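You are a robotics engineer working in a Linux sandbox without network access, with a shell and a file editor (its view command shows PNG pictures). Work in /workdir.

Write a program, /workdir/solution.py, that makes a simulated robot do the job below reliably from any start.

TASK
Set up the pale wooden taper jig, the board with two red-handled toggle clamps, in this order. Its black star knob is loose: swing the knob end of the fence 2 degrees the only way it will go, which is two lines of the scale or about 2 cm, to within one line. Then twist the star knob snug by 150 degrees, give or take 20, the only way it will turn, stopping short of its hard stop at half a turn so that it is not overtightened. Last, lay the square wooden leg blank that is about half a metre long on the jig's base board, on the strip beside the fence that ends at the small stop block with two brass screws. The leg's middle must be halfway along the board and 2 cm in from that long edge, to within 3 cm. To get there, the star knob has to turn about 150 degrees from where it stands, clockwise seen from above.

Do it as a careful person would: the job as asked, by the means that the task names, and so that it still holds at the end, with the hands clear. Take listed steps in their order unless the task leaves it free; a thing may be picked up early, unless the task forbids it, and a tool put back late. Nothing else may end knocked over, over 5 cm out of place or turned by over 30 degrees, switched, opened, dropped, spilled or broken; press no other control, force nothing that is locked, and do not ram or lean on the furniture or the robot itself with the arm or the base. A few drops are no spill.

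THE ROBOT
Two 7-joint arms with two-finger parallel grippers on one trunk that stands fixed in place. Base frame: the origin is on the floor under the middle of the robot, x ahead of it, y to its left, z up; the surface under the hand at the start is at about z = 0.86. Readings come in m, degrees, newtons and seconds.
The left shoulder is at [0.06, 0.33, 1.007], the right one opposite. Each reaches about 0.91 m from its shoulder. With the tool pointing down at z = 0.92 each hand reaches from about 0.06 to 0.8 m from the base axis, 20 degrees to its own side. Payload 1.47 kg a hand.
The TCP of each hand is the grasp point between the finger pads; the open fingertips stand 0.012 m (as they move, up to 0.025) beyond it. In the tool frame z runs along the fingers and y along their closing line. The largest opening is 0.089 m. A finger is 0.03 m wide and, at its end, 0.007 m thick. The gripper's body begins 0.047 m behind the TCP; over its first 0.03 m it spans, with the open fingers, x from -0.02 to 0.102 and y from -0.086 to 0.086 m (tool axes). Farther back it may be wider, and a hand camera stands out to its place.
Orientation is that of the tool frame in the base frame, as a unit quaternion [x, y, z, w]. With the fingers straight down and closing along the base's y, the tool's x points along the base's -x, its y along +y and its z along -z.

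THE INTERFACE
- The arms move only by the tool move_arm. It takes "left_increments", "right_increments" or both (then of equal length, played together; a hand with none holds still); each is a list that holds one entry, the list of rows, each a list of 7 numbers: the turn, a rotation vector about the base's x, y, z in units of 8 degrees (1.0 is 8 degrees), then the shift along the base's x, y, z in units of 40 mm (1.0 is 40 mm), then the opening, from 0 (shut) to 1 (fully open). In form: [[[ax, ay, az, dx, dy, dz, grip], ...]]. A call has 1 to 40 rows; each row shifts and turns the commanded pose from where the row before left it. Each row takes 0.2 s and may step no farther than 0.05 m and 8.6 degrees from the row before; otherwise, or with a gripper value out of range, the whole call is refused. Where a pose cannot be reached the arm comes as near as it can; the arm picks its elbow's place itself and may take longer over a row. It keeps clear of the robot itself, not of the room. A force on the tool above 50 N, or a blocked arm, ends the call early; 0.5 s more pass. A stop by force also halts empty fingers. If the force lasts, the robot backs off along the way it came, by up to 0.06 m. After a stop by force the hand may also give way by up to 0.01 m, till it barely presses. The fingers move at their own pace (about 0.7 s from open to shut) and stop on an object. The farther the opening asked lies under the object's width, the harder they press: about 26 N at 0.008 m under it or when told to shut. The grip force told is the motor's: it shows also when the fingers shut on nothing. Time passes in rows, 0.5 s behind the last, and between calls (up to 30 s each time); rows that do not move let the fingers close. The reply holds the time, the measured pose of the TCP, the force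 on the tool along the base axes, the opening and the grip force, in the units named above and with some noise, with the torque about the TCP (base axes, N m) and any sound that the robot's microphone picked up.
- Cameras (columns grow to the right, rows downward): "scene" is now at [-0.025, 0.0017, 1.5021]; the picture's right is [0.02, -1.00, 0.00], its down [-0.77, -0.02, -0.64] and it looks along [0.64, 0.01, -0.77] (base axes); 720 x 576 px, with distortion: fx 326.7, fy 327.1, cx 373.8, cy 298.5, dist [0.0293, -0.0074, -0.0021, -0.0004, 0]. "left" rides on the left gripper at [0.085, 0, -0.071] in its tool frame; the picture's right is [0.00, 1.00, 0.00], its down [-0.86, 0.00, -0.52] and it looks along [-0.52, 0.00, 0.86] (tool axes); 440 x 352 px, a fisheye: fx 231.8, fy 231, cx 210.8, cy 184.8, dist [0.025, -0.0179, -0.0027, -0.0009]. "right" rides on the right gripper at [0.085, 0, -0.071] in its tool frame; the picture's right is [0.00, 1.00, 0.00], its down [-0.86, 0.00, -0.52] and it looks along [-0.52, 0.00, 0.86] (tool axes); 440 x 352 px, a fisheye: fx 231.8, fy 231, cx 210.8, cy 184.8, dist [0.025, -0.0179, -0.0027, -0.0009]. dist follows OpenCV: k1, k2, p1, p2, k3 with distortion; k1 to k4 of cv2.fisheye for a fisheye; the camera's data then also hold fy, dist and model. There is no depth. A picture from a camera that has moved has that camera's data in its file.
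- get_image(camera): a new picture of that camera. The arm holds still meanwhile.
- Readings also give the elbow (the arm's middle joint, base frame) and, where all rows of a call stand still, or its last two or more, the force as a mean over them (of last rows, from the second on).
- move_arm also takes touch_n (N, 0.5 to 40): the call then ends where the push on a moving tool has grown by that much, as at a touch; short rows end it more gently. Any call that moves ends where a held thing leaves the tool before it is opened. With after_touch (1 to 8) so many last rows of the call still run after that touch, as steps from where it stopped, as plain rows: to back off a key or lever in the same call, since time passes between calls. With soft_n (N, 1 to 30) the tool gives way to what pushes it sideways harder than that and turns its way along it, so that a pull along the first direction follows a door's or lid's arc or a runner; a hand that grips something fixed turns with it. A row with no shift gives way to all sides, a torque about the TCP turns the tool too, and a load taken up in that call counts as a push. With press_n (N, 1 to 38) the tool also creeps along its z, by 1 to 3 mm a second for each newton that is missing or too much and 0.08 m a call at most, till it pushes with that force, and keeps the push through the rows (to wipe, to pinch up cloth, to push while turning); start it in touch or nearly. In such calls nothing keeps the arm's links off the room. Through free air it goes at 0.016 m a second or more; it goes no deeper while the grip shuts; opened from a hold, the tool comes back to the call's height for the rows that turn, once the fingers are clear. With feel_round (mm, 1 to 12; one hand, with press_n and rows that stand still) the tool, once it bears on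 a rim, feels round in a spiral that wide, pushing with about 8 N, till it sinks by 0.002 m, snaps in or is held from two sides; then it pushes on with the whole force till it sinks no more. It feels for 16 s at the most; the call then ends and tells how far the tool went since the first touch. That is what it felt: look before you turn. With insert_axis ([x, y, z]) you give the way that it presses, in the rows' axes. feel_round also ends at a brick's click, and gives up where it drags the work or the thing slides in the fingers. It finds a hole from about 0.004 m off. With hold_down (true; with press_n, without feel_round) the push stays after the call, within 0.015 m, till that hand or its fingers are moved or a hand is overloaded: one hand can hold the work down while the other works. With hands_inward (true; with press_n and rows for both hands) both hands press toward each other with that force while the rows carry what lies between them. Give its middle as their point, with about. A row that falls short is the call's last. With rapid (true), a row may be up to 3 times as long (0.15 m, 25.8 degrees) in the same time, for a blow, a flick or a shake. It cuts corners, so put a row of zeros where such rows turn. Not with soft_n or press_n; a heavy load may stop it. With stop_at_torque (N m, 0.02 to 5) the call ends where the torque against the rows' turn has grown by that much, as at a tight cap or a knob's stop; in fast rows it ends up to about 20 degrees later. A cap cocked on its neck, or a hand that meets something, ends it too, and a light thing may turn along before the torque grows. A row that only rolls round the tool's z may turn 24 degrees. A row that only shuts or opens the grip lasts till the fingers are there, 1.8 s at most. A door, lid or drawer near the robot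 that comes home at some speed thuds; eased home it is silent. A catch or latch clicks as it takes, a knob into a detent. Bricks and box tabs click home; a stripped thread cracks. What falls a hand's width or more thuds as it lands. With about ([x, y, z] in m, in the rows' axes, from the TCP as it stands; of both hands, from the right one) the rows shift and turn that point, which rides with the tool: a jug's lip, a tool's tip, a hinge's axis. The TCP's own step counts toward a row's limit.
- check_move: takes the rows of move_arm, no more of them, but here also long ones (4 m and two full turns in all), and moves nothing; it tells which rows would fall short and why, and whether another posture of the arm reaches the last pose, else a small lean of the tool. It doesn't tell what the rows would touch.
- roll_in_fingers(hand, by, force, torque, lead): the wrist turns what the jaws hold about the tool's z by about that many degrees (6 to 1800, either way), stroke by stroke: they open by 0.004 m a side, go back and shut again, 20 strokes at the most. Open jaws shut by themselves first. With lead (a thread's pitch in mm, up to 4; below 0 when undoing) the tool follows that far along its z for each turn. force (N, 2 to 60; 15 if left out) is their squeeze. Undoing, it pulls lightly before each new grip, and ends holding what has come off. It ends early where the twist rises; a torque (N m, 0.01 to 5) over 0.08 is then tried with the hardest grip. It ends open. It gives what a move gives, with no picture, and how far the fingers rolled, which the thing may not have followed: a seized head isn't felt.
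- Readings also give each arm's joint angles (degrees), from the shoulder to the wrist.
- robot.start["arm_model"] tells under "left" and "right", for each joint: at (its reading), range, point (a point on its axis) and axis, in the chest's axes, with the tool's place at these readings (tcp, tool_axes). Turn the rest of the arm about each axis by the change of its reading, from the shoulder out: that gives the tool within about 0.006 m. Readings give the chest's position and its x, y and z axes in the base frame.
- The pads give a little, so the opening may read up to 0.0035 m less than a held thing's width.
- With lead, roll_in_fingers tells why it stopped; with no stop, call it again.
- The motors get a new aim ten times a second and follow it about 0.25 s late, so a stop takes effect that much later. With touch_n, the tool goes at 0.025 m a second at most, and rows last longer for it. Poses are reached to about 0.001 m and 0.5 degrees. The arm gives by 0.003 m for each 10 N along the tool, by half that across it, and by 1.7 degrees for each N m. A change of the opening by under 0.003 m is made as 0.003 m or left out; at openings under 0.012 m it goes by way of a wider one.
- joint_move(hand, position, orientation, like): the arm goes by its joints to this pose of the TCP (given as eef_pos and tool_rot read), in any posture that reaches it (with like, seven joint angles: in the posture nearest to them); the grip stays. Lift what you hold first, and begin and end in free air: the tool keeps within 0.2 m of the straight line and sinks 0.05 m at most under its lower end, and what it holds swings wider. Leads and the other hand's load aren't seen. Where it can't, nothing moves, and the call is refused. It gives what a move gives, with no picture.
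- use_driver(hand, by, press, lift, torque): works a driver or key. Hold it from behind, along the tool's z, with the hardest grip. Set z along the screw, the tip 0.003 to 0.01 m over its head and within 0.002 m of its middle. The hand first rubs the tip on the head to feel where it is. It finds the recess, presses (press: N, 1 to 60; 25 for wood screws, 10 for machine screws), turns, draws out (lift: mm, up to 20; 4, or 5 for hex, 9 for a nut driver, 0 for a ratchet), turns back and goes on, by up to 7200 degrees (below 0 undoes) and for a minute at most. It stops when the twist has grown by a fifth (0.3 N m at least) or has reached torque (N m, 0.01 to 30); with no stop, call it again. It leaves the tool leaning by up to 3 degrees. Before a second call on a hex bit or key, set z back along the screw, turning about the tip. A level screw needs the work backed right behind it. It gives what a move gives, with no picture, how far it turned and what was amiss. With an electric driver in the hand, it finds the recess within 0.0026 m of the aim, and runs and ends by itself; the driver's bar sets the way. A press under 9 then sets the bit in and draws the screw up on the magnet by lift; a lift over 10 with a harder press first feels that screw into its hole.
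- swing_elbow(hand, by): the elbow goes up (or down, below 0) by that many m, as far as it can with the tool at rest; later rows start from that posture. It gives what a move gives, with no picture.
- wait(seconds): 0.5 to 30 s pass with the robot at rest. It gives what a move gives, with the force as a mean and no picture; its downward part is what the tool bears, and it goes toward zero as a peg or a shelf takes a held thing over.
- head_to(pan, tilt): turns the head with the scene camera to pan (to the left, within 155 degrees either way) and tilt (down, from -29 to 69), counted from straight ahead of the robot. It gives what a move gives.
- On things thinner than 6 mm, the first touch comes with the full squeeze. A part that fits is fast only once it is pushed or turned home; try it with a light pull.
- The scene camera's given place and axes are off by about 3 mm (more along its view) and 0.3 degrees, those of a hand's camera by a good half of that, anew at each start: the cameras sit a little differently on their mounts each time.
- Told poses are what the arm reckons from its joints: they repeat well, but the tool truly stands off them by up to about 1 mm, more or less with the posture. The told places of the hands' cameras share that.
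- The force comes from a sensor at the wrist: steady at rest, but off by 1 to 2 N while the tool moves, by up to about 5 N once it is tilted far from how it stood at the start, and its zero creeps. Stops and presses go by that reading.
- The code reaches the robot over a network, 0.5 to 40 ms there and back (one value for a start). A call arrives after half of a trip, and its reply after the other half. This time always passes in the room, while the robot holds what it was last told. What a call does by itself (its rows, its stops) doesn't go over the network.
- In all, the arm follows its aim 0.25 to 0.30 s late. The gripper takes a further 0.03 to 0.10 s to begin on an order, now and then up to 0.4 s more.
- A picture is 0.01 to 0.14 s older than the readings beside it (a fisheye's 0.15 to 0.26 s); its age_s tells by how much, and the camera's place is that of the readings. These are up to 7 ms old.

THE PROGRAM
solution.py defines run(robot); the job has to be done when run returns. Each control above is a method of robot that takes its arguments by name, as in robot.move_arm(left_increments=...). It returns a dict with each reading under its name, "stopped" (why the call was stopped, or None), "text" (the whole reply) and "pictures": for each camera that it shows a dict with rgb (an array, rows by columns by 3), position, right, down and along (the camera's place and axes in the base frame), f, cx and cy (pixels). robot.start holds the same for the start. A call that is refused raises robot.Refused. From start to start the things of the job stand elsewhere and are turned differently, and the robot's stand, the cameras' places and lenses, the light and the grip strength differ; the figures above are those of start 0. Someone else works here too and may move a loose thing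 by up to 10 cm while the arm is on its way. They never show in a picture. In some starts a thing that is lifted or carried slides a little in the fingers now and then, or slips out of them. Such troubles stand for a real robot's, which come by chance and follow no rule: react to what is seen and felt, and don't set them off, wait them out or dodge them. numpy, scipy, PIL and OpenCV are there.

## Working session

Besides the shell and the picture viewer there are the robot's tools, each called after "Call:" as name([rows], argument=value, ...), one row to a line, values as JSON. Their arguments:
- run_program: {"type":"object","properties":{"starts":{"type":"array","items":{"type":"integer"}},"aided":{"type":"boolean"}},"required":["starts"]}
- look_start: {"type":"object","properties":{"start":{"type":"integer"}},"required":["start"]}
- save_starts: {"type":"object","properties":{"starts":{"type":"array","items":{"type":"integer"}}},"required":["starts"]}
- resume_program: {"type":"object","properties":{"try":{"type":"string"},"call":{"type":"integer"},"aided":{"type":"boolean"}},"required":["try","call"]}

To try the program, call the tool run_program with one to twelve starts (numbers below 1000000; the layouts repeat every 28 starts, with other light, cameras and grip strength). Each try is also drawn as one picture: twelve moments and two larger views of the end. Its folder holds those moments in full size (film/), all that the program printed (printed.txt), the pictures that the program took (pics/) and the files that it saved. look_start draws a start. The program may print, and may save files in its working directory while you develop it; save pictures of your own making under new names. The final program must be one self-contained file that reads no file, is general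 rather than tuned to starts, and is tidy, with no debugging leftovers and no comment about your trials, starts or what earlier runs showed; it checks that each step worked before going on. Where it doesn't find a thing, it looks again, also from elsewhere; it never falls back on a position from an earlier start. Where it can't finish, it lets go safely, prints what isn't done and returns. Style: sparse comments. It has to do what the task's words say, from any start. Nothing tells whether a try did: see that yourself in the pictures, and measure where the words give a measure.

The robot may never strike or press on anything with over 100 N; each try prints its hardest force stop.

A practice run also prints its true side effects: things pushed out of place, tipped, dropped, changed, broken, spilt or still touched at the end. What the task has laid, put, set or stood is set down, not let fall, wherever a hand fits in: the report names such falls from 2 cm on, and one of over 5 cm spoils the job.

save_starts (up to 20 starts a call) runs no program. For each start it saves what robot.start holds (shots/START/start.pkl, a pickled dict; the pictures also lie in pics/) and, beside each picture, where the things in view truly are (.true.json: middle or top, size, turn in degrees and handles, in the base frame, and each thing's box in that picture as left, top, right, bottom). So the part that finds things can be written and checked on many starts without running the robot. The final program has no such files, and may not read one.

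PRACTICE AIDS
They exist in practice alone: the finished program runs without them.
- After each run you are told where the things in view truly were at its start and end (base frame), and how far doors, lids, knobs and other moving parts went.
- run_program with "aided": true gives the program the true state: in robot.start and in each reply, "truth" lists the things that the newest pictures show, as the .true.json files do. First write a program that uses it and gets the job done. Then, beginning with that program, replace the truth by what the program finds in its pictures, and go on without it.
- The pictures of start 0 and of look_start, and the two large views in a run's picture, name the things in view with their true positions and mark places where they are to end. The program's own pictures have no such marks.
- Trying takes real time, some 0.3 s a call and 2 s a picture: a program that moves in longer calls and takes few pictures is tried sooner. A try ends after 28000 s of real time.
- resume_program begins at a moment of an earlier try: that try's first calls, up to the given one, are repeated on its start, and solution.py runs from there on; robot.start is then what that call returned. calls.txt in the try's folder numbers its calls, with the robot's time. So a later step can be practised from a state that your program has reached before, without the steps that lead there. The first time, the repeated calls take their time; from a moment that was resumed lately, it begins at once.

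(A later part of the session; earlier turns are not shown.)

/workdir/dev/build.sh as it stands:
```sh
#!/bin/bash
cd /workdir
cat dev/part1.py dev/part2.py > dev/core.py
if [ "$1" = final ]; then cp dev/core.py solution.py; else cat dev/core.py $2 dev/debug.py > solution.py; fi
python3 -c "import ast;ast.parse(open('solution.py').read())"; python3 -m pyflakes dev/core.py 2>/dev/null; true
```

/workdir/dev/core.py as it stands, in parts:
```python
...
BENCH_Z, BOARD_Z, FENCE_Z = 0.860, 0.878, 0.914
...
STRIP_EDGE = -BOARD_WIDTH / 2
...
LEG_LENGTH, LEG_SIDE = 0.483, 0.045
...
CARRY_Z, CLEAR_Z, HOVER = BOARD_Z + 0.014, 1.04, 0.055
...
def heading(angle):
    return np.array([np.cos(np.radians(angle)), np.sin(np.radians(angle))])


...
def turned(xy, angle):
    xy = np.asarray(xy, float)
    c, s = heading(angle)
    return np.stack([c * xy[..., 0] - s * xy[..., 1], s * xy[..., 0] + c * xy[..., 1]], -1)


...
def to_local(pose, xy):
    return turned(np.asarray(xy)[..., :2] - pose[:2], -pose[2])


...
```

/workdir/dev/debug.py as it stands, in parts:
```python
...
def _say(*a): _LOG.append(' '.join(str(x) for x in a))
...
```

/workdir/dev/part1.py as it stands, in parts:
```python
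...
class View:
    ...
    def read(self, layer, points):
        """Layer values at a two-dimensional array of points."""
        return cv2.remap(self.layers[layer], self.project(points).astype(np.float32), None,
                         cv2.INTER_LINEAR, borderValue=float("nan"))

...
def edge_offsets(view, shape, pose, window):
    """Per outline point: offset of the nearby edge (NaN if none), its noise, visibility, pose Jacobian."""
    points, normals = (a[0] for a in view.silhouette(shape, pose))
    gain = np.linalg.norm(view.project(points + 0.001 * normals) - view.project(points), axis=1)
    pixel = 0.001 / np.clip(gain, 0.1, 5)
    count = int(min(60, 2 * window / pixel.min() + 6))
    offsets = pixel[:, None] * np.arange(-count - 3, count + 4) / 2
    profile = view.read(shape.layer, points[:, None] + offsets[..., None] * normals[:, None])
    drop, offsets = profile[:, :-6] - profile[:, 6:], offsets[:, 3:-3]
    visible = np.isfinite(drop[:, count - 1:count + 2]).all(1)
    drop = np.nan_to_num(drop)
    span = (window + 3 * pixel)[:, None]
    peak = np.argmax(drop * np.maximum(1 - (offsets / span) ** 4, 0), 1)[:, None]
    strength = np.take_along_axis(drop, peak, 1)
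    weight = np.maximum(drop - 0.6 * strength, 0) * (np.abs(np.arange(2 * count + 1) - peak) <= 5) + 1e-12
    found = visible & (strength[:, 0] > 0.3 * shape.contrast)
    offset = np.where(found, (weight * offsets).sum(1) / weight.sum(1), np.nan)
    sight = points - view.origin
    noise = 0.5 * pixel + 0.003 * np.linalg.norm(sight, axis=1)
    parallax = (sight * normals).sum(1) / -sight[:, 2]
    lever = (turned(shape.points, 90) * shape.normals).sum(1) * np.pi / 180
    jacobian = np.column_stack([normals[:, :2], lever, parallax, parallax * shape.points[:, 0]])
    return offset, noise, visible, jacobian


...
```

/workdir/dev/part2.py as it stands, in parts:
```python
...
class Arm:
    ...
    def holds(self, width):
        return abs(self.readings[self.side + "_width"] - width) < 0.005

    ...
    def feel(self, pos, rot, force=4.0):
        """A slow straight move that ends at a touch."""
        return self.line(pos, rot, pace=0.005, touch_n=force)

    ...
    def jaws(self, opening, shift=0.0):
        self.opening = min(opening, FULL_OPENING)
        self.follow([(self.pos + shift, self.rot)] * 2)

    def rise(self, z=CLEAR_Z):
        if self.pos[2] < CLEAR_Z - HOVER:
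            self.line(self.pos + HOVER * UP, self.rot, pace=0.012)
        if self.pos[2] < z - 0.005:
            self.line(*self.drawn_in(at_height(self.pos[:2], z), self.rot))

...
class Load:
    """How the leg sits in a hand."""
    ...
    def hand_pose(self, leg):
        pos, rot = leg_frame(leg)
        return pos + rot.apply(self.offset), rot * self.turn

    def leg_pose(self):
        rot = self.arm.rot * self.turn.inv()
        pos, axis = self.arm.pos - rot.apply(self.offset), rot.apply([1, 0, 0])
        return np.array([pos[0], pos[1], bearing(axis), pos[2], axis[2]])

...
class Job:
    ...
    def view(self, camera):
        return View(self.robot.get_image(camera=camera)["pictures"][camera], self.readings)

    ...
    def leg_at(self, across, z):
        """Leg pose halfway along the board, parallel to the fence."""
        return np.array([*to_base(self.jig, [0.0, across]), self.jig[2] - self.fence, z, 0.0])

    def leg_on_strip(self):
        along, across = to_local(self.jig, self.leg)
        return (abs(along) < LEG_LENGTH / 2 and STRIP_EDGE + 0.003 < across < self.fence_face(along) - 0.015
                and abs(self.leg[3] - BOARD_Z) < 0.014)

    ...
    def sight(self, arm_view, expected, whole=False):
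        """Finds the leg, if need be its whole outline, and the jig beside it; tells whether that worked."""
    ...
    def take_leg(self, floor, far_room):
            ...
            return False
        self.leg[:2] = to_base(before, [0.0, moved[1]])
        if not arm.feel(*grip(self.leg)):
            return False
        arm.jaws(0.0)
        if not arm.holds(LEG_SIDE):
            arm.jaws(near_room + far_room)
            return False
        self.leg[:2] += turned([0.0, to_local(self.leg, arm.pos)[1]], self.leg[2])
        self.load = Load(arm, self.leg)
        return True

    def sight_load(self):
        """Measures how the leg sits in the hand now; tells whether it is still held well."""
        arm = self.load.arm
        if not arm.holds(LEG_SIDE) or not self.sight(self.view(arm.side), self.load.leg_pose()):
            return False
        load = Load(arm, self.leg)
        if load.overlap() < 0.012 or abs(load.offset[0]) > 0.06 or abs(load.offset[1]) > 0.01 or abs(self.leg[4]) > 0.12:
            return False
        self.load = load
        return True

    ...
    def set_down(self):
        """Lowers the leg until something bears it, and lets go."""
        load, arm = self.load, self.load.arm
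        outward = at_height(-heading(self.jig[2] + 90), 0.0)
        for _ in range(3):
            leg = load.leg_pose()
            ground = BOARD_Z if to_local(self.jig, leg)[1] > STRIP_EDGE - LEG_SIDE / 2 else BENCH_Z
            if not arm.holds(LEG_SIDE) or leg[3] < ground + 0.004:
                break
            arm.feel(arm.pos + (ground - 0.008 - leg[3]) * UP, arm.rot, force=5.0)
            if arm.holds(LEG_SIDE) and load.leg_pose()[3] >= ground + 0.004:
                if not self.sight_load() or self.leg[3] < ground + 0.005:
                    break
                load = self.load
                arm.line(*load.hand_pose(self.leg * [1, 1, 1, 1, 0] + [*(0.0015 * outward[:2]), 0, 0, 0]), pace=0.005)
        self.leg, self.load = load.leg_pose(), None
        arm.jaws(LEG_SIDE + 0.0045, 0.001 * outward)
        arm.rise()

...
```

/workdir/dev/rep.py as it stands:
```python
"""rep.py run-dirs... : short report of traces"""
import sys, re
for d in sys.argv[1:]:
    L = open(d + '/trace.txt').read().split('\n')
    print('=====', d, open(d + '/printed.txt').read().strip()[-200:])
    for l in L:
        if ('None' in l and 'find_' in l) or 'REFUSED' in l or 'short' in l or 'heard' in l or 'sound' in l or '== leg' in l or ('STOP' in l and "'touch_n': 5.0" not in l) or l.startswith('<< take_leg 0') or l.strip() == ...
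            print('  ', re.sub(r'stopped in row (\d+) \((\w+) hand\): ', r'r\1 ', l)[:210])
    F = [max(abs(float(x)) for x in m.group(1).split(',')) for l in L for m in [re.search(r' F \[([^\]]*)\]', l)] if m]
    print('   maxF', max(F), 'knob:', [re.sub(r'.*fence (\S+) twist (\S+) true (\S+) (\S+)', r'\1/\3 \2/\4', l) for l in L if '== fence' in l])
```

View /workdir/dev/show.png

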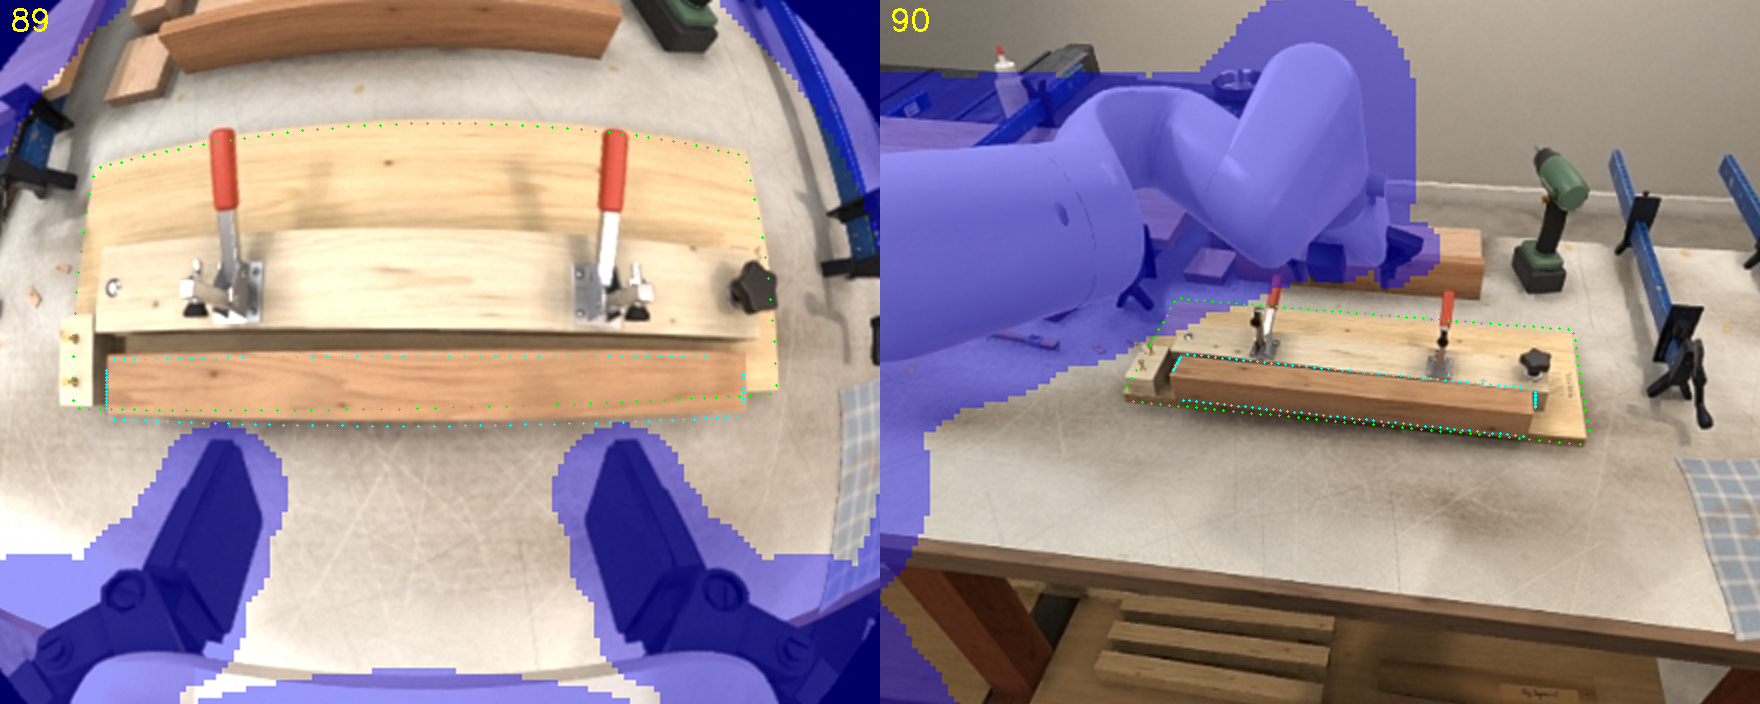

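```bash
cd /workdir && sed -i 's/fits = find_legs(views, T\[.leg.\] + rng.normal(size=5) \* \[0.003, 0.003, 0.5, 0.003, 0.005\]); k = .over. if cam\[2\] > 1.19 else .close./k = "over" if cam[2] > 1.19 else "close"; fits = max((find_legs(views, T["leg"] + rng.normal(size=5) * [0.004, 0.005, 0.5, 0.004, 0.005]) for _ in range(3)), key=lambda f: abs(f[0].pose[3] - T["leg"][3]) if f else 1)/' dev/t6.py && sed -i 's/Pool(4)/Pool(2)/' dev/t6.py && time python3 dev/t6.py 'runs/011*' 'runs/012*' 'runs/013*' > dev/before.txt; cat dev/before.txt
python3 - <<'E'
p1 = open('/workdir/dev/part1.py').read()
p1 = p1.replace('''    peak = np.argmax(drop * np.maximum(1 - (offsets / span) ** 4, 0), 1)[:, None]
''', '''    # A step counts for less where the colour has already fallen farther in, as at a gap's far side.
    fallen = np.nan_to_num(np.fmax.accumulate(profile, 1) - profile)[:, :-6] / shape.contrast
    peak = np.argmax(drop * np.maximum(1 - (offsets / span) ** 4, 0) * np.clip(1.3 - fallen, 0.2, 1), 1)[:, None]
''')
open('/workdir/dev/part1.py', 'w').write(p1)
E
dev/build.sh; python3 dev/t6.py 'runs/011*' 'runs/012*' 'runs/013*'
```

```text
scene 51 none: []
     0 [-11.64  -6.44  -1.3   -4.75 -32.19   0.97   0.97   1.  ]
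     5 [-10.7   -5.79  -1.21  -3.55 -27.05   0.99   0.99   2.  ]
    50 [0.9  0.39 0.32 0.29 5.61 1.   1.   2.  ]
    95 [ 6.05  9.16  0.54  6.92 14.96  1.    1.    2.  ]
   100 [ 8.91 10.38  0.59 13.89 15.55  1.    1.    2.  ]
over 72 none: []
     0 [ -9.2   -1.25  -0.54  -3.92 -22.13   0.93   0.86   2.  ]
     5 [ -4.07  -0.58  -0.4   -3.06 -12.97   0.96   0.93   2.  ]
    50 [-1.73  1.47 -0.01  0.3  -1.4   1.    1.    2.  ]
    95 [0.38 2.77 0.42 5.98 8.12 1.   1.   2.  ]
   100 [ 0.97  3.72  0.71 11.65  9.33  1.    1.    2.  ]
       013_start294 90 [-4.09  2.05  0.05 10.83 -7.37  0.96  0.93  2.  ]
       013_start441 108 [-5.92  0.55 -0.03 11.65  9.33  0.98  0.97  2.  ]
close 100 none: []
     0 [ -9.99  -4.13  -0.52  -5.23 -12.47   0.86   0.85   0.  ]
     5 [-5.96 -2.37 -0.36 -3.99 -6.71  0.96  0.94  0.95]
    50 [-0.35 -0.05 -0.02 -0.36 -0.55  1.    1.    2.  ]
    95 [4.35 2.4  0.41 3.94 7.67 1.   1.   2.  ]
   100 [ 7.09  3.24  0.54 12.23 22.16  1.    1.    2.  ]
       013_start412 79 [-1.97 -2.46 -0.17  9.61 -0.2   1.    1.    1.  ]
       013_start441 79 [ 2.63 -4.13 -0.07 12.23 -3.17  0.99  0.99  1.  ]
scene 51 none: []
     0 [-11.65  -6.41  -1.3   -4.77 -32.19   0.97   0.97   1.  ]
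     5 [-10.64  -5.74  -1.21  -3.56 -26.93   0.99   0.99   2.  ]
    50 [0.91 0.4  0.33 0.29 5.67 1.   1.   2.  ]
    95 [ 6.06  9.21  0.54  6.74 14.98  1.    1.    2.  ]
   100 [ 8.87 10.37  0.59 13.9  15.5   1.    1.    2.  ]
over 72 none: []
     0 [ -4.13  -0.96  -0.55  -3.94 -18.94   0.94   0.89   2.  ]
     5 [ -3.7   -0.48  -0.38  -3.08 -11.95   0.96   0.92   2.  ]
    50 [-1.64  1.47 -0.01  0.2  -1.23  1.    1.    2.  ]
    95 [0.54 2.82 0.4  5.31 6.98 1.   1.   2.  ]
   100 [1.95 3.61 0.64 5.98 9.47 1.   1.   2.  ]
close 100 none: []
     0 [ -9.98  -4.13  -0.51  -5.24 -12.41   0.85   0.84   0.  ]
     5 [-6.25 -2.36 -0.36 -3.99 -6.82  0.96  0.94  1.  ]
    50 [-0.35 -0.05 -0.02 -0.37 -0.54  1.    1.    2.  ]
    95 [4.37 2.45 0.43 3.91 7.91 1.   1.   2.  ]
   100 [ 7.11  3.18  0.54 12.22 22.31  1.    1.    2.  ]
       013_start412 79 [-1.96 -2.46 -0.17  9.62 -0.35  1.    1.    1.  ]
       013_start441 79 [ 2.63 -4.13 -0.08 12.22 -3.12  0.99  0.99  1.  ]
real	0m35.079s
user	1m7.415s
sys	0m0.405s
```

```bash
cd /workdir && python3 - <<'E'
p2 = open('dev/part2.py').read()
p2 = p2.replace('''    def leg_on_strip(self):''', '''    def ground(self, leg):
        return BOARD_Z if to_local(self.jig, leg)[1] > STRIP_EDGE - LEG_SIDE / 2 else BENCH_Z

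    def leg_on_strip(self):''')
p2 = p2.replace('''            leg = load.leg_pose()
            ground = BOARD_Z if to_local(self.jig, leg)[1] > STRIP_EDGE - LEG_SIDE / 2 else BENCH_Z
''', '''            leg = load.leg_pose()
            ground = self.ground(leg)
''')
p2 = p2.replace('''        self.leg[:2] += turned([0.0, to_local(self.leg, arm.pos)[1]], self.leg[2])
''', '''        self.leg[:2] += turned([0.0, to_local(self.leg, arm.pos)[1]], self.leg[2])
        self.leg[3] = min(self.leg[3], self.ground(self.leg) + 0.002)
''')
p2 = p2.replace('''        arm = self.load.arm
        if not arm.holds(LEG_SIDE) or not self.sight(self.view(arm.side), self.load.leg_pose()):
            return False
        load = Load(arm, self.leg)
''', '''        arm, expected = self.load.arm, self.load.leg_pose()
        if not arm.holds(LEG_SIDE) or not self.sight(self.view(arm.side), expected):
            return False
        # A held leg may sink in the fingers, but does not rise.
        self.leg[3] = min(self.leg[3], expected[3] + 0.002)
        load = Load(arm, self.leg)
''')
open('dev/part2.py', 'w').write(p2)
E
cat > dev/fake.py <<'E'


# ======== faked troubles (development only) ========
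_FAKE = {}
def _shift(pose, dx, dy, dyaw=0): return pose + [dx, dy, dyaw, 0, 0]
def _once(key):
    _FAKE[key] = _FAKE.get(key, 0) + 1
    return _FAKE[key]
def _install():
    o_prep, o_lk, o_ll, o_lu, o_bi, o_sd = Job.prepare, Job.look_at_knob, Job.look_at_leg, Job.line_up, Job.bring_in, Job.set_down
    def prepare(s):
        seed = int(abs(s.readings['left_eef_pos'][0] * 1e4 + s.readings['right_eef_pos'][1] * 1e5 + np.asarray(s.readings['pictures']['scene']['rgb']).sum())) % 100000
        _FAKE['rng'] = rng = np.random.default_rng(seed)
        _FAKE['drop'] = rng.choice([-0.028, -0.018, -0.010, -0.004, 0.002])
        _FAKE['knob'] = rng.integers(1, 6)
        o_prep(s)
        d = 0.1 * heading(rng.uniform(0, 360)); s.jig = _shift(s.jig, *d, rng.uniform(-15, 15)); _say('FAKE jig', d)
    def look_at_knob(s):
        arm, knob = o_lk(s); rng = _FAKE['rng']
        if _once('lk') == _FAKE['knob']:
            d = rng.uniform(0.02, 0.1) * heading(rng.uniform(0, 360)); s.jig = _shift(s.jig, *d); knob = _shift(knob, *d); _say('FAKE knob', d)
        return arm, knob
    def look_at_leg(s):
        o_ll(s); rng = _FAKE['rng']
        if _once('ll') == 1:
            d = rng.uniform(0.05, 0.1) * heading(rng.uniform(60, 300)); s.leg = _shift(s.leg, *d, rng.uniform(-15, 15)); _say('FAKE leg', d)
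    def line_up(s):
        if _once('lu') == 1:
            rng = _FAKE['rng']; d = rng.uniform(0.03, 0.1) * heading(rng.uniform(0, 360)); s.jig = _shift(s.jig, *d, rng.uniform(-10, 10)); _say('FAKE jig2', d)
        return o_lu(s)
    def bring_in(s):
        if 'dropped' in _FAKE: return o_bi(s)
        if not s.line_up(): return
        _FAKE['dropped'] = 1; arm = s.load.arm
        arm.feel(*s.load.hand_pose(s.leg_at(STRIP_EDGE + _FAKE['drop'], CARRY_Z)))
        _say('FAKE drop at', _FAKE['drop']); arm.jaws(0.066)
    Job.prepare, Job.look_at_knob, Job.look_at_leg, Job.line_up, Job.bring_in = prepare, look_at_knob, look_at_leg, line_up, bring_in
_install()
E
dev/build.sh debug dev/fake.py; sed -i "s/or 'load False' in l/or 'load False' in l or 'FAKE' in l or '>> search' in l/" dev/rep.py
```

```text
(no output)
```

Call:
run_program(starts=[560,589,618,647,676,705], aided=true)

```text
start 560: the program ran to its end; ended at 269 s after 176 calls; force stops 0; side effects: none; picture: runs/014_start560/film.png
truly, at the start (base frame, m): jig fence middle [0.56, -0.023, 0.897], turned to 0.0 degrees (shut 0.0, open 5.0); star knob middle [0.56, -0.268, 0.934], turned to -0.0 degrees (shut 180.0, open 0.0); footboard leg middle [0.413, 0.122, 0.882], turned -90.0 degrees; taper jig middle [0.583, -0.02, 0.884], turned -90.0 degrees; right toggle arm middle [0.538, -0.14, 0.965], turned to 87.2 degrees (shut -1.0, open 92.0); left toggle arm middle [0.538, 0.11, 0.965], turned to 87.2 degrees (shut -1.0, open 92.0); inner rail clamp crank middle [0.524, -0.452, 0.937], turned to -900.0 degrees (shut 1800.0, open -2925.0); right toggle clamp middle [0.611, -0.14, 0.953], turned to 62.0 degrees (shut -3.0, open 62.0); left toggle clamp middle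 [0.611, 0.11, 0.953], turned to 62.0 degrees (shut -3.0, open 62.0); near heel screw middle [0.486, 0.27, 0.903], slid to 0.0 (shut -0.025, open 0.014); inner rail clamp jaw middle [0.625, -0.45, 0.923], slid to -0.008 (shut 0.016, open -0.026); far heel screw middle [0.522, 0.27, 0.903], slid to 0.0 (shut -0.025, open 0.014); cotton rag middle [0.322, -0.571, 0.861], its own corners [[0.179, -0.445, 0.861], [0.193, -0.704, 0.862], [0.456, -0.693, 0.861], [0.441, -0.433, 0.862]], 100% lying open
truly, at the end (base frame, m): jig fence middle [0.55, -0.022, 0.897], turned to 2.1 degrees (shut 0.0, open 5.0); star knob middle [0.541, -0.266, 0.934], turned to 149.5 degrees (shut 180.0, open 0.0); footboard leg middle [0.49, -0.01, 0.9], turned -92.0 degrees; taper jig middle [0.583, -0.02, 0.884], turned -90.0 degrees; outer rail clamp crank middle [0.524, -0.666, 0.943], turned to -900.0 degrees (shut 1800.0, open -2925.0); cotton rag middle [0.322, -0.571, 0.861], its own corners [[0.179, -0.445, 0.861], [0.193, -0.704, 0.862], [0.456, -0.693, 0.861], [0.441, -0.433, 0.862]], 100% lying open
truly, parts that move: jig fence turns from 0 (shut) to 5 (open) degrees: 0 at the start, 0 to 2.1 on the way, 2.1 at the end; star knob turns from 180 (shut) to 0 (open) degrees: -0 at the start, -0 to 149.5 on the way, 149.5 at the end; right toggle arm turns from -1 (shut) to 92 (open) degrees: 87.2 at the start, 87.2 to 87.2 on the way, 87.2 at the end; left toggle arm turns from -1 (shut) to 92 (open) degrees: 87.2 at the start, 87.2 to 87.2 on the way, 87.2 at the end; inner rail clamp crank turns from 1800 (shut) to -2925 (open) degrees: -900 at the start, -900 to -900 on the way, -900 at the end; right toggle clamp turns from -3 (shut) to 62 (open) degrees: 62 at the start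, 62 to 62 on the way, 62 at the end; left toggle clamp turns from -3 (shut) to 62 (open) degrees: 62 at the start, 62 to 62 on the way, 62 at the end; near heel screw slides from -25 (shut) to 14 (open) mm: 0 at the start, 0 to 0 on the way, 0 at the end
Done: fence swung 2.1 degrees, knob twisted 150 degrees, leg -1 mm off halfway and 22 mm in from the edge.

start 589: the program ran to its end; ended at 223 s after 145 calls; force stops 0; side effects: none; picture: runs/014_start589/film.png
truly, at the start (base frame, m): jig fence middle [0.76, 0.077, 0.897], turned to 0.0 degrees (shut 0.0, open 5.0); star knob middle [0.76, -0.168, 0.934], turned to -0.0 degrees (shut 180.0, open 0.0); footboard leg middle [0.506, 0.27, 0.882], turned -90.0 degrees; taper jig middle [0.783, 0.08, 0.884], turned -90.0 degrees; left toggle arm middle [0.738, 0.21, 0.965], turned to 87.2 degrees (shut -1.0, open 92.0)
truly, at the end (base frame, m): jig fence middle [0.752, 0.077, 0.897], turned to 2.0 degrees (shut 0.0, open 5.0); star knob middle [0.744, -0.167, 0.934], turned to 150.0 degrees (shut 180.0, open 0.0); footboard leg middle [0.686, 0.076, 0.9], turned -91.0 degrees; taper jig middle [0.783, 0.08, 0.884], turned -90.0 degrees
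truly, parts that move: jig fence turns from 0 (shut) to 5 (open) degrees: 0 at the start, 0 to 2 on the way, 2 at the end; star knob turns from 180 (shut) to 0 (open) degrees: -0 at the start, -0 to 150 on the way, 150 at the end; left toggle arm turns from -1 (shut) to 92 (open) degrees: 87.2 at the start, 87.1 to 87.2 on the way, 87.2 at the end; inner rail clamp crank turns from 1800 (shut) to -2925 (open) degrees: -900 at the start, -900 to -900 on the way, -900 at the end; right toggle arm turns from -1 (shut) to 92 (open) degrees: 87.2 at the start, 87.2 to 87.2 on the way, 87.2 at the end; inner rail clamp jaw slides from 16 (shut) to -26 (open) mm: -8 at the start, -8 to -8 on the way, -8 at the end; outer rail clamp crank turns from 1800 (shut) to -2925 (open) degrees: -900 at the start, -900 to -900 on the way, -900 at the end; right toggle clamp turns from -3 (shut) to 62 (open) degrees: 62 at the start, 62 to 62 on the way, 62 at the end
Done: fence swung 1.9 degrees, knob twisted 150 degrees, leg 0 mm off halfway and 22 mm in from the edge.

start 618: the program ran to its end; ended at 221 s after 144 calls; force stops 0; side effects: none; picture: runs/014_start618/film.png
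truly, at the start (base frame, m): jig fence middle [0.76, 0.127, 0.897], turned to 0.0 degrees (shut 0.0, open 5.0); star knob middle [0.76, -0.118, 0.934], turned to -0.0 degrees (shut 180.0, open 0.0); footboard leg middle [0.552, 0.326, 0.882], turned -90.0 degrees; taper jig middle [0.783, 0.13, 0.884], turned -90.0 degrees
truly, at the end (base frame, m): jig fence middle [0.753, 0.126, 0.897], turned to 1.9 degrees (shut 0.0, open 5.0); star knob middle [0.746, -0.118, 0.934], turned to 150.5 degrees (shut 180.0, open 0.0); footboard leg middle [0.688, 0.129, 0.9], turned -91.0 degrees; taper jig middle [0.784, 0.129, 0.884], turned -90.0 degrees
truly, parts that move: jig fence turns from 0 (shut) to 5 (open) degrees: 0 at the start, 0 to 1.9 on the way, 1.9 at the end; star knob turns from 180 (shut) to 0 (open) degrees: -0 at the start, -0 to 150.5 on the way, 150.5 at the end; inner rail clamp crank turns from 1800 (shut) to -2925 (open) degrees: -900 at the start, -900 to -900 on the way, -900 at the end; outer rail clamp crank turns from 1800 (shut) to -2925 (open) degrees: -900 at the start, -900 to -900 on the way, -900 at the end; inner rail clamp jaw slides from 16 (shut) to -26 (open) mm: -8 at the start, -8 to -8 on the way, -8 at the end; right toggle arm turns from -1 (shut) to 92 (open) degrees: 87.2 at the start, 87.2 to 87.2 on the way, 87.2 at the end; right toggle clamp turns from -3 (shut) to 62 (open) degrees: 62 at the start, 62 to 62 on the way, 62 at the end; outer rail clamp jaw slides from 16 (shut) to -26 (open) mm: -8 at the start, -8 to -8 on the way, -8 at the end
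Done: fence swung 1.8 degrees, knob twisted 150 degrees, leg -1 mm off halfway and 23 mm in from the edge.

start 647: the program ran to its end; ended at 225 s after 150 calls; force stops 0; side effects: none; picture: runs/014_start647/film.png
truly, at the start (base frame, m): jig fence middle [0.56, 0.077, 0.897], turned to 0.0 degrees (shut 0.0, open 5.0); star knob middle [0.56, -0.168, 0.934], turned to -0.0 degrees (shut 180.0, open 0.0); footboard leg middle [0.328, 0.19, 0.882], turned -90.0 degrees; taper jig middle [0.583, 0.08, 0.884], turned -90.0 degrees; left toggle arm middle [0.538, 0.21, 0.965], turned to 87.2 degrees (shut -1.0, open 92.0); right toggle arm middle [0.538, -0.04, 0.965], turned to 87.2 degrees (shut -1.0, open 92.0); left toggle clamp middle [0.611, 0.21, 0.953], turned to 62.0 degrees (shut -3.0, open 62.0); inner rail clamp crank middle [0.523, -0.352, 0.937], turned to -900.0 degrees (shut 1800.0, open -2925.0); right toggle clamp middle [0.611, -0.04, 0.953], turned to 62.0 degrees (shut -3.0, open 62.0); near heel screw middle [0.486, 0.37, 0.903], slid to 0.0 (shut -0.025, open 0.014); far heel screw middle [0.522, 0.37, 0.903], slid to 0.0 (shut -0.025, open 0.014); inner rail clamp jaw middle [0.625, -0.35, 0.923], slid to -0.008 (shut 0.016, open -0.026); cotton rag middle [0.322, -0.471, 0.861], its own corners [[0.178, -0.345, 0.861], [0.193, -0.604, 0.862], [0.456, -0.593, 0.861], [0.441, -0.334, 0.862]], 100% lying open
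truly, at the end (base frame, m): jig fence middle [0.551, 0.077, 0.897], turned to 2.1 degrees (shut 0.0, open 5.0); star knob middle [0.543, -0.167, 0.934], turned to 150.3 degrees (shut 180.0, open 0.0); footboard leg middle [0.487, 0.075, 0.9], turned -92.0 degrees; taper jig middle [0.583, 0.08, 0.884], turned -90.0 degrees; outer rail clamp crank middle [0.523, -0.566, 0.943], turned to -900.0 degrees (shut 1800.0, open -2925.0)
truly, parts that move: jig fence turns from 0 (shut) to 5 (open) degrees: 0 at the start, 0 to 2.1 on the way, 2.1 at the end; star knob turns from 180 (shut) to 0 (open) degrees: -0 at the start, -0 to 150.3 on the way, 150.3 at the end; left toggle arm turns from -1 (shut) to 92 (open) degrees: 87.2 at the start, 87.2 to 87.2 on the way, 87.2 at the end; right toggle arm turns from -1 (shut) to 92 (open) degrees: 87.2 at the start, 87.2 to 87.2 on the way, 87.2 at the end; left toggle clamp turns from -3 (shut) to 62 (open) degrees: 62 at the start, 62 to 62 on the way, 62 at the end; inner rail clamp crank turns from 1800 (shut) to -2925 (open) degrees: -900 at the start, -900 to -900 on the way, -900 at the end; right toggle clamp turns from -3 (shut) to 62 (open) degrees: 62 at the start, 62 to 62 on the way, 62 at the end; near heel screw slides from -25 (shut) to 14 (open) mm: 0 at the start, 0 to 0 on the way, 0 at the end
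Done: fence swung 2.1 degrees, knob twisted 150 degrees, leg 0 mm off halfway and 20 mm in from the edge.

start 676: the program ran to its end; ended at 246 s after 161 calls; force stops 0; side effects: none; picture: runs/014_start676/film.png
truly, at the start (base frame, m): jig fence middle [0.678, 0.044, 0.897], turned to 0.0 degrees (shut 0.0, open 5.0); star knob middle [0.677, -0.201, 0.934], turned to 0.0 degrees (shut 180.0, open 0.0); footboard leg middle [0.52, 0.126, 0.882], turned -90.0 degrees; taper jig middle [0.701, 0.047, 0.884], turned -90.0 degrees; left toggle arm middle [0.657, 0.177, 0.965], turned to 87.2 degrees (shut -1.0, open 92.0); right toggle arm middle [0.655, -0.073, 0.965], turned to 87.2 degrees (shut -1.0, open 92.0); left toggle clamp middle [0.73, 0.177, 0.953], turned to 62.0 degrees (shut -3.0, open 62.0)
truly, at the end (base frame, m): jig fence middle [0.668, 0.044, 0.897], turned to 2.1 degrees (shut 0.0, open 5.0); star knob middle [0.657, -0.2, 0.934], turned to 150.2 degrees (shut 180.0, open 0.0); footboard leg middle [0.602, 0.041, 0.9], turned -93.0 degrees; taper jig middle [0.7, 0.047, 0.884], turned -90.0 degrees
truly, parts that move: jig fence turns from 0 (shut) to 5 (open) degrees: 0 at the start, 0 to 2.5 on the way, 2.1 at the end; star knob turns from 180 (shut) to 0 (open) degrees: 0 at the start, 0 to 150.2 on the way, 150.2 at the end; left toggle arm turns from -1 (shut) to 92 (open) degrees: 87.2 at the start, 87.2 to 87.2 on the way, 87.2 at the end; right toggle arm turns from -1 (shut) to 92 (open) degrees: 87.2 at the start, 87.2 to 87.2 on the way, 87.2 at the end; left toggle clamp turns from -3 (shut) to 62 (open) degrees: 62 at the start, 62 to 62 on the way, 62 at the end; right toggle clamp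 turns from -3 (shut) to 62 (open) degrees: 62 at the start, 62 to 62 on the way, 62 at the end; inner rail clamp crank turns from 1800 (shut) to -2925 (open) degrees: -900 at the start, -900 to -900 on the way, -900 at the end; inner rail clamp jaw slides from 16 (shut) to -26 (open) mm: -8 at the start, -8 to -8 on the way, -8 at the end
Done: fence swung 2.1 degrees, knob twisted 150 degrees, leg -1 mm off halfway and 18 mm in from the edge.

start 705: the program ran to its end; ended at 241 s after 158 calls; force stops 0; side effects: none; picture: runs/014_start705/film.png
truly, at the start (base frame, m): jig fence middle [0.76, 0.027, 0.897], turned to 0.0 degrees (shut 0.0, open 5.0); star knob middle [0.76, -0.218, 0.934], turned to -0.0 degrees (shut 180.0, open 0.0); footboard leg middle [0.61, 0.204, 0.882], turned -90.0 degrees; taper jig middle [0.783, 0.03, 0.884], turned -90.0 degrees; left toggle arm middle [0.738, 0.16, 0.965], turned to 87.2 degrees (shut -1.0, open 92.0)
truly, at the end (base frame, m): jig fence middle [0.753, 0.027, 0.897], turned to 1.8 degrees (shut 0.0, open 5.0); star knob middle [0.746, -0.218, 0.934], turned to 150.5 degrees (shut 180.0, open 0.0); footboard leg middle [0.687, 0.03, 0.9], turned -92.0 degrees; taper jig middle [0.784, 0.03, 0.884], turned -90.0 degrees
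truly, parts that move: jig fence turns from 0 (shut) to 5 (open) degrees: 0 at the start, 0 to 2 on the way, 1.8 at the end; star knob turns from 180 (shut) to 0 (open) degrees: -0 at the start, -0 to 150.5 on the way, 150.5 at the end; left toggle arm turns from -1 (shut) to 92 (open) degrees: 87.2 at the start, 87.2 to 87.2 on the way, 87.2 at the end; inner rail clamp crank turns from 1800 (shut) to -2925 (open) degrees: -900 at the start, -900 to -900 on the way, -900 at the end; right toggle arm turns from -1 (shut) to 92 (open) degrees: 87.2 at the start, 87.2 to 87.2 on the way, 87.2 at the end; right toggle clamp turns from -3 (shut) to 62 (open) degrees: 62 at the start, 62 to 62 on the way, 62 at the end; inner rail clamp jaw slides from 16 (shut) to -26 (open) mm: -8 at the start, -8 to -8 on the way, -8 at the end; chuck turns from 0 (shut) to 360 (open) degrees: -0 at the start, -0 to -0 on the way, -0 at the end
Done: fence swung 1.8 degrees, knob twisted 150 degrees, leg 1 mm off halfway and 21 mm in from the edge.
```

```bash
cd /workdir && python3 dev/rep.py runs/014*
```

```text
===== runs/014_start560 Done: fence swung 2.1 degrees, knob twisted 150 degrees, leg -1 mm off halfway and 22 mm in from the edge.
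   >> search_jig
   FAKE jig [-0.09779562  0.02088103]
       find_jig None 
   >> search_jig
   FAKE knob [ 0.09520913 -0.00809041]
       find_knob None 
   << take_knob 
   FAKE leg [-0.04907406  0.05703194]
      == leg local [-198.2, -103.0] z 0.8622 yaw 1.8 grip ['right', 180, 15]
   << take_leg 0.0
      == leg local [-140.4, -53.9] z 0.8623 yaw 0.1 grip ['right', 180, 15]
   FAKE jig2 [-0.07772895 -0.03845871]
       find_jig None 
      == load False [1.6, -0.0, 32.6] 0.0351
   << line_up 0.0
   >> search_jig
      == leg local [-141.0, -50.4] z 0.8623 yaw 0.3 grip ['right', 180, 15]
   FAKE drop at -0.028
      == leg local [-1.2, -30.5] z 0.863 yaw -0.9 grip ['right', 180, 15]
      == leg local [7.0, 9.6] z 0.8821 yaw -2.0 grip ['right', 180, 15]
      == leg local [-0.7, 22.2] z 0.8824 yaw -2.0 grip ['right', 180, 15]
   maxF 5.6 knob: ['0.02/0.0 0.0/-0.0', '-0.01/0.0 0.0/-0.0', '2.04/2.0 0.4/0.0', '2.05/2.0 -0.2/0.0', '1.97/1.9 49.9/50.1', '2.12/2.1 98.8/99.0', '2.16/2.1 149.5/149.5']
===== runs/014_start589 Done: fence swung 1.9 degrees, knob twisted 150 degrees, leg 0 mm off halfway and 22 mm in from the edge.
   >> search_jig
   FAKE jig [-0.03944932 -0.09188989]
   FAKE knob [ 0.01817841 -0.07570125]
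       find_knob None 
   << take_knob 
   FAKE leg [-0.08431181  0.01182759]
      == leg local [-203.5, -243.4] z 0.8559 yaw 12.2 grip ['left', 0, 15]
   << take_leg 0.0
      == leg local [-191.3, -160.9] z 0.8559 yaw -0.0 grip ['left', 0, 15]
   FAKE jig2 [0.02707117 0.02467666]
   FAKE drop at -0.004
      == leg local [0.1, -45.7] z 0.8557 yaw 0.3 grip ['left', 0, 15]
      == leg local [-3.2, 15.2] z 0.8748 yaw -1.5 grip ['left', 0, 15]
      == leg local [0.4, 21.5] z 0.8749 yaw -1.6 grip ['left', 0, 15]
   maxF 6.3 knob: ['-0.41/0.0 0.0/-0.0', '-0.39/0.0 0.2/-0.0', '1.36/1.9 0.7/0.4', '1.35/1.9 0.8/0.4', '1.35/1.8 50.4/50.3', '1.47/2.0 99.2/99.4', '1.45/2.0 150.1/150.0']
===== runs/014_start618 Done: fence swung 1.8 degrees, knob twisted 150 degrees, leg -1 mm off halfway and 23 mm in from the edge.
   >> search_jig
   FAKE jig [-0.00170433 -0.09998548]
       find_knob None 
   FAKE knob [-0.04920458 -0.05489664]
       find_knob None 
   << take_knob 
   FAKE leg [-0.03510318 -0.065918  ]
      == leg local [-131.4, -149.4] z 0.8589 yaw -6.4 grip ['left', 0, 15]
   << take_leg 0.0
      == leg local [-198.2, -114.8] z 0.8591 yaw -0.2 grip ['left', 0, 15]
   FAKE jig2 [0.01929185 0.02366432]
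   FAKE drop at -0.01
   104 move_arm l t 161.0 [0.6557, 0.1268, 0.9272] F [-0.7, 0.4, -0.9] w 0.05 [25, 31, -15, 83, 25, 65, -89]  STOP r3 the held thing left the tool; the commanded pose is now the measured one 
      == leg local [3.4, -42.5] z 0.859 yaw -0.2 grip ['left', 0, 15]
      == leg local [1.9, 14.8] z 0.8798 yaw -1.9 grip ['left', 0, 15]
      == leg local [-1.1, 23.2] z 0.8794 yaw -2.1 grip ['left', 0, 15]
   maxF 5.7 knob: ['-0.09/0.0 0.0/-0.0', '1.66/1.9 0.6/0.8', '1.71/1.9 0.5/0.8', '1.75/1.9 0.9/0.8', '1.68/1.9 49.9/50.4', '1.75/1.9 99.1/99.4', '1.70/1.9 150.5/150.5']
===== runs/014_start647 Done: fence swung 2.1 degrees, knob twisted 150 degrees, leg 0 mm off halfway and 20 mm in from the edge.
   >> search_jig
   FAKE jig [-0.05073162  0.086176  ]
   FAKE knob [-0.03158427  0.05069227]
       find_knob None 
   << take_knob 
   FAKE leg [-0.06371214 -0.07424566]
      == leg local [-36.2, -202.9] z 0.8617 yaw -9.6 grip ['right', 180, 15]
   << take_leg 0.0
      == leg local [-110.8, -139.4] z 0.8615 yaw -0.1 grip ['right', 180, 15]
   FAKE jig2 [ 0.02245015 -0.03191934]
   FAKE drop at 0.002
      == leg local [-0.1, 2.8] z 0.8803 yaw -2.4 grip ['right', 180, 15]
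      == leg local [-3.2, 11.5] z 0.8805 yaw -1.9 grip ['right', 180, 15]
      == leg local [0.5, 20.4] z 0.8802 yaw -1.6 grip ['right', 180, 15]
   maxF 5.8 knob: ['-0.00/0.0 0.0/-0.0', '1.99/2.0 0.1/0.1', '1.96/2.0 0.2/0.1', '1.99/2.0 49.8/50.0', '2.06/2.1 100.0/99.8', '2.07/2.1 99.6/99.8', '2.10/2.1 150.2/150.3']
===== runs/014_start676 Done: fence swung 2.1 degrees, knob twisted 150 degrees, leg -1 mm off halfway and 18 mm in from the edge.
   >> search_jig
   FAKE jig [-0.01806211  0.09835527]
   FAKE knob [0.04054925 0.00795518]
       find_knob None 
   << take_knob 
   FAKE leg [-0.06354682  0.00438755]
      == leg local [-84.1, -128.7] z 0.8627 yaw 9.8 grip ['right', 180, 15]
   << take_leg 0.0
      == leg local [-79.5, -65.3] z 0.8621 yaw 0.4 grip ['right', 180, 15]
   FAKE jig2 [-0.01738434  0.03801101]
       find_jig None 
      == load False [1.8, 0.0, 32.6] 0.0351
   << line_up 0.0
       find_jig None 
      == load False [1.8, 0.0, 32.6] 0.0351
   >> search_jig
      == leg local [-80.0, -68.3] z 0.8633 yaw 0.5 grip ['right', 180, 15]
   FAKE drop at 0.002
      == leg local [-6.3, 4.1] z 0.8815 yaw -1.6 grip ['right', 180, 15]
      == leg local [-0.9, 18.2] z 0.8818 yaw -2.3 grip ['right', 180, 15]
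   maxF 6.6 knob: ['0.04/0.0 0.0/0.0', '0.05/0.0 -0.3/0.0', '2.36/2.3 -0.4/0.0', '2.11/2.1 0.1/0.2', '2.12/2.1 -0.1/0.2', '2.21/2.2 49.5/49.9', '2.14/2.1 99.0/99.3', '2.18/2.1 150.0/150.2']
===== runs/014_start705 Done: fence swung 1.8 degrees, knob twisted 150 degrees, leg 1 mm off halfway and 21 mm in from the edge.
   >> search_jig
   FAKE jig [0.09922141 0.01245442]
   FAKE knob [0.05043318 0.07587923]
       find_knob None 
   << take_knob 
   FAKE leg [ 0.00226133 -0.07729462]
      == leg local [-94.8, -53.7] z 0.8617 yaw 13.1 grip ['left', 0, 15]
   << take_leg 0.0
      == leg local [-171.8, -55.8] z 0.862 yaw 0.0 grip ['left', 0, 15]
   FAKE jig2 [ 0.05147348 -0.06700007]
   FAKE drop at -0.018
   105 move_arm l t 157.5 [0.6484, 0.0296, 0.9558] F [-0.2, -0.2, 0.5] w 0.0492 [23, 35, -1, 73, 17, 68, -75]  STOP r3 the held thing left the tool; the commanded pose is now the measured one 
      == leg local [-0.6, -32.9] z 0.8651 yaw 0.5 grip ['left', 0, 15]
   116 move_arm l t 176.7 [0.6322, 0.0316, 0.9386] F [0.1, 0.3, 0.5] w 0.0182 [24, 31, -1, 82, 17, 62, -74]  STOP r5 the held thing left the tool; the commanded pose is now the measured one 
      == load False [-4.1, 0.0, 46.5] 0.0211
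   << line_up 0.0
      == leg local [0.2, -34.7] z 0.8626 yaw 1.3 grip ['left', 0, 15]
      == leg local [3.5, 14.1] z 0.8825 yaw -2.0 grip ['left', 0, 15]
      == leg local [0.7, 20.8] z 0.881 yaw -2.0 grip ['left', 0, 15]
   maxF 5.5 knob: ['0.18/0.0 0.0/-0.0', '0.12/0.0 0.2/-0.0', '2.16/2.0 -0.2/0.2', '2.18/2.0 -0.2/0.2', '2.28/2.0 49.6/50.0', '2.00/1.8 99.6/100.1', '1.95/1.8 150.1/150.5']
```

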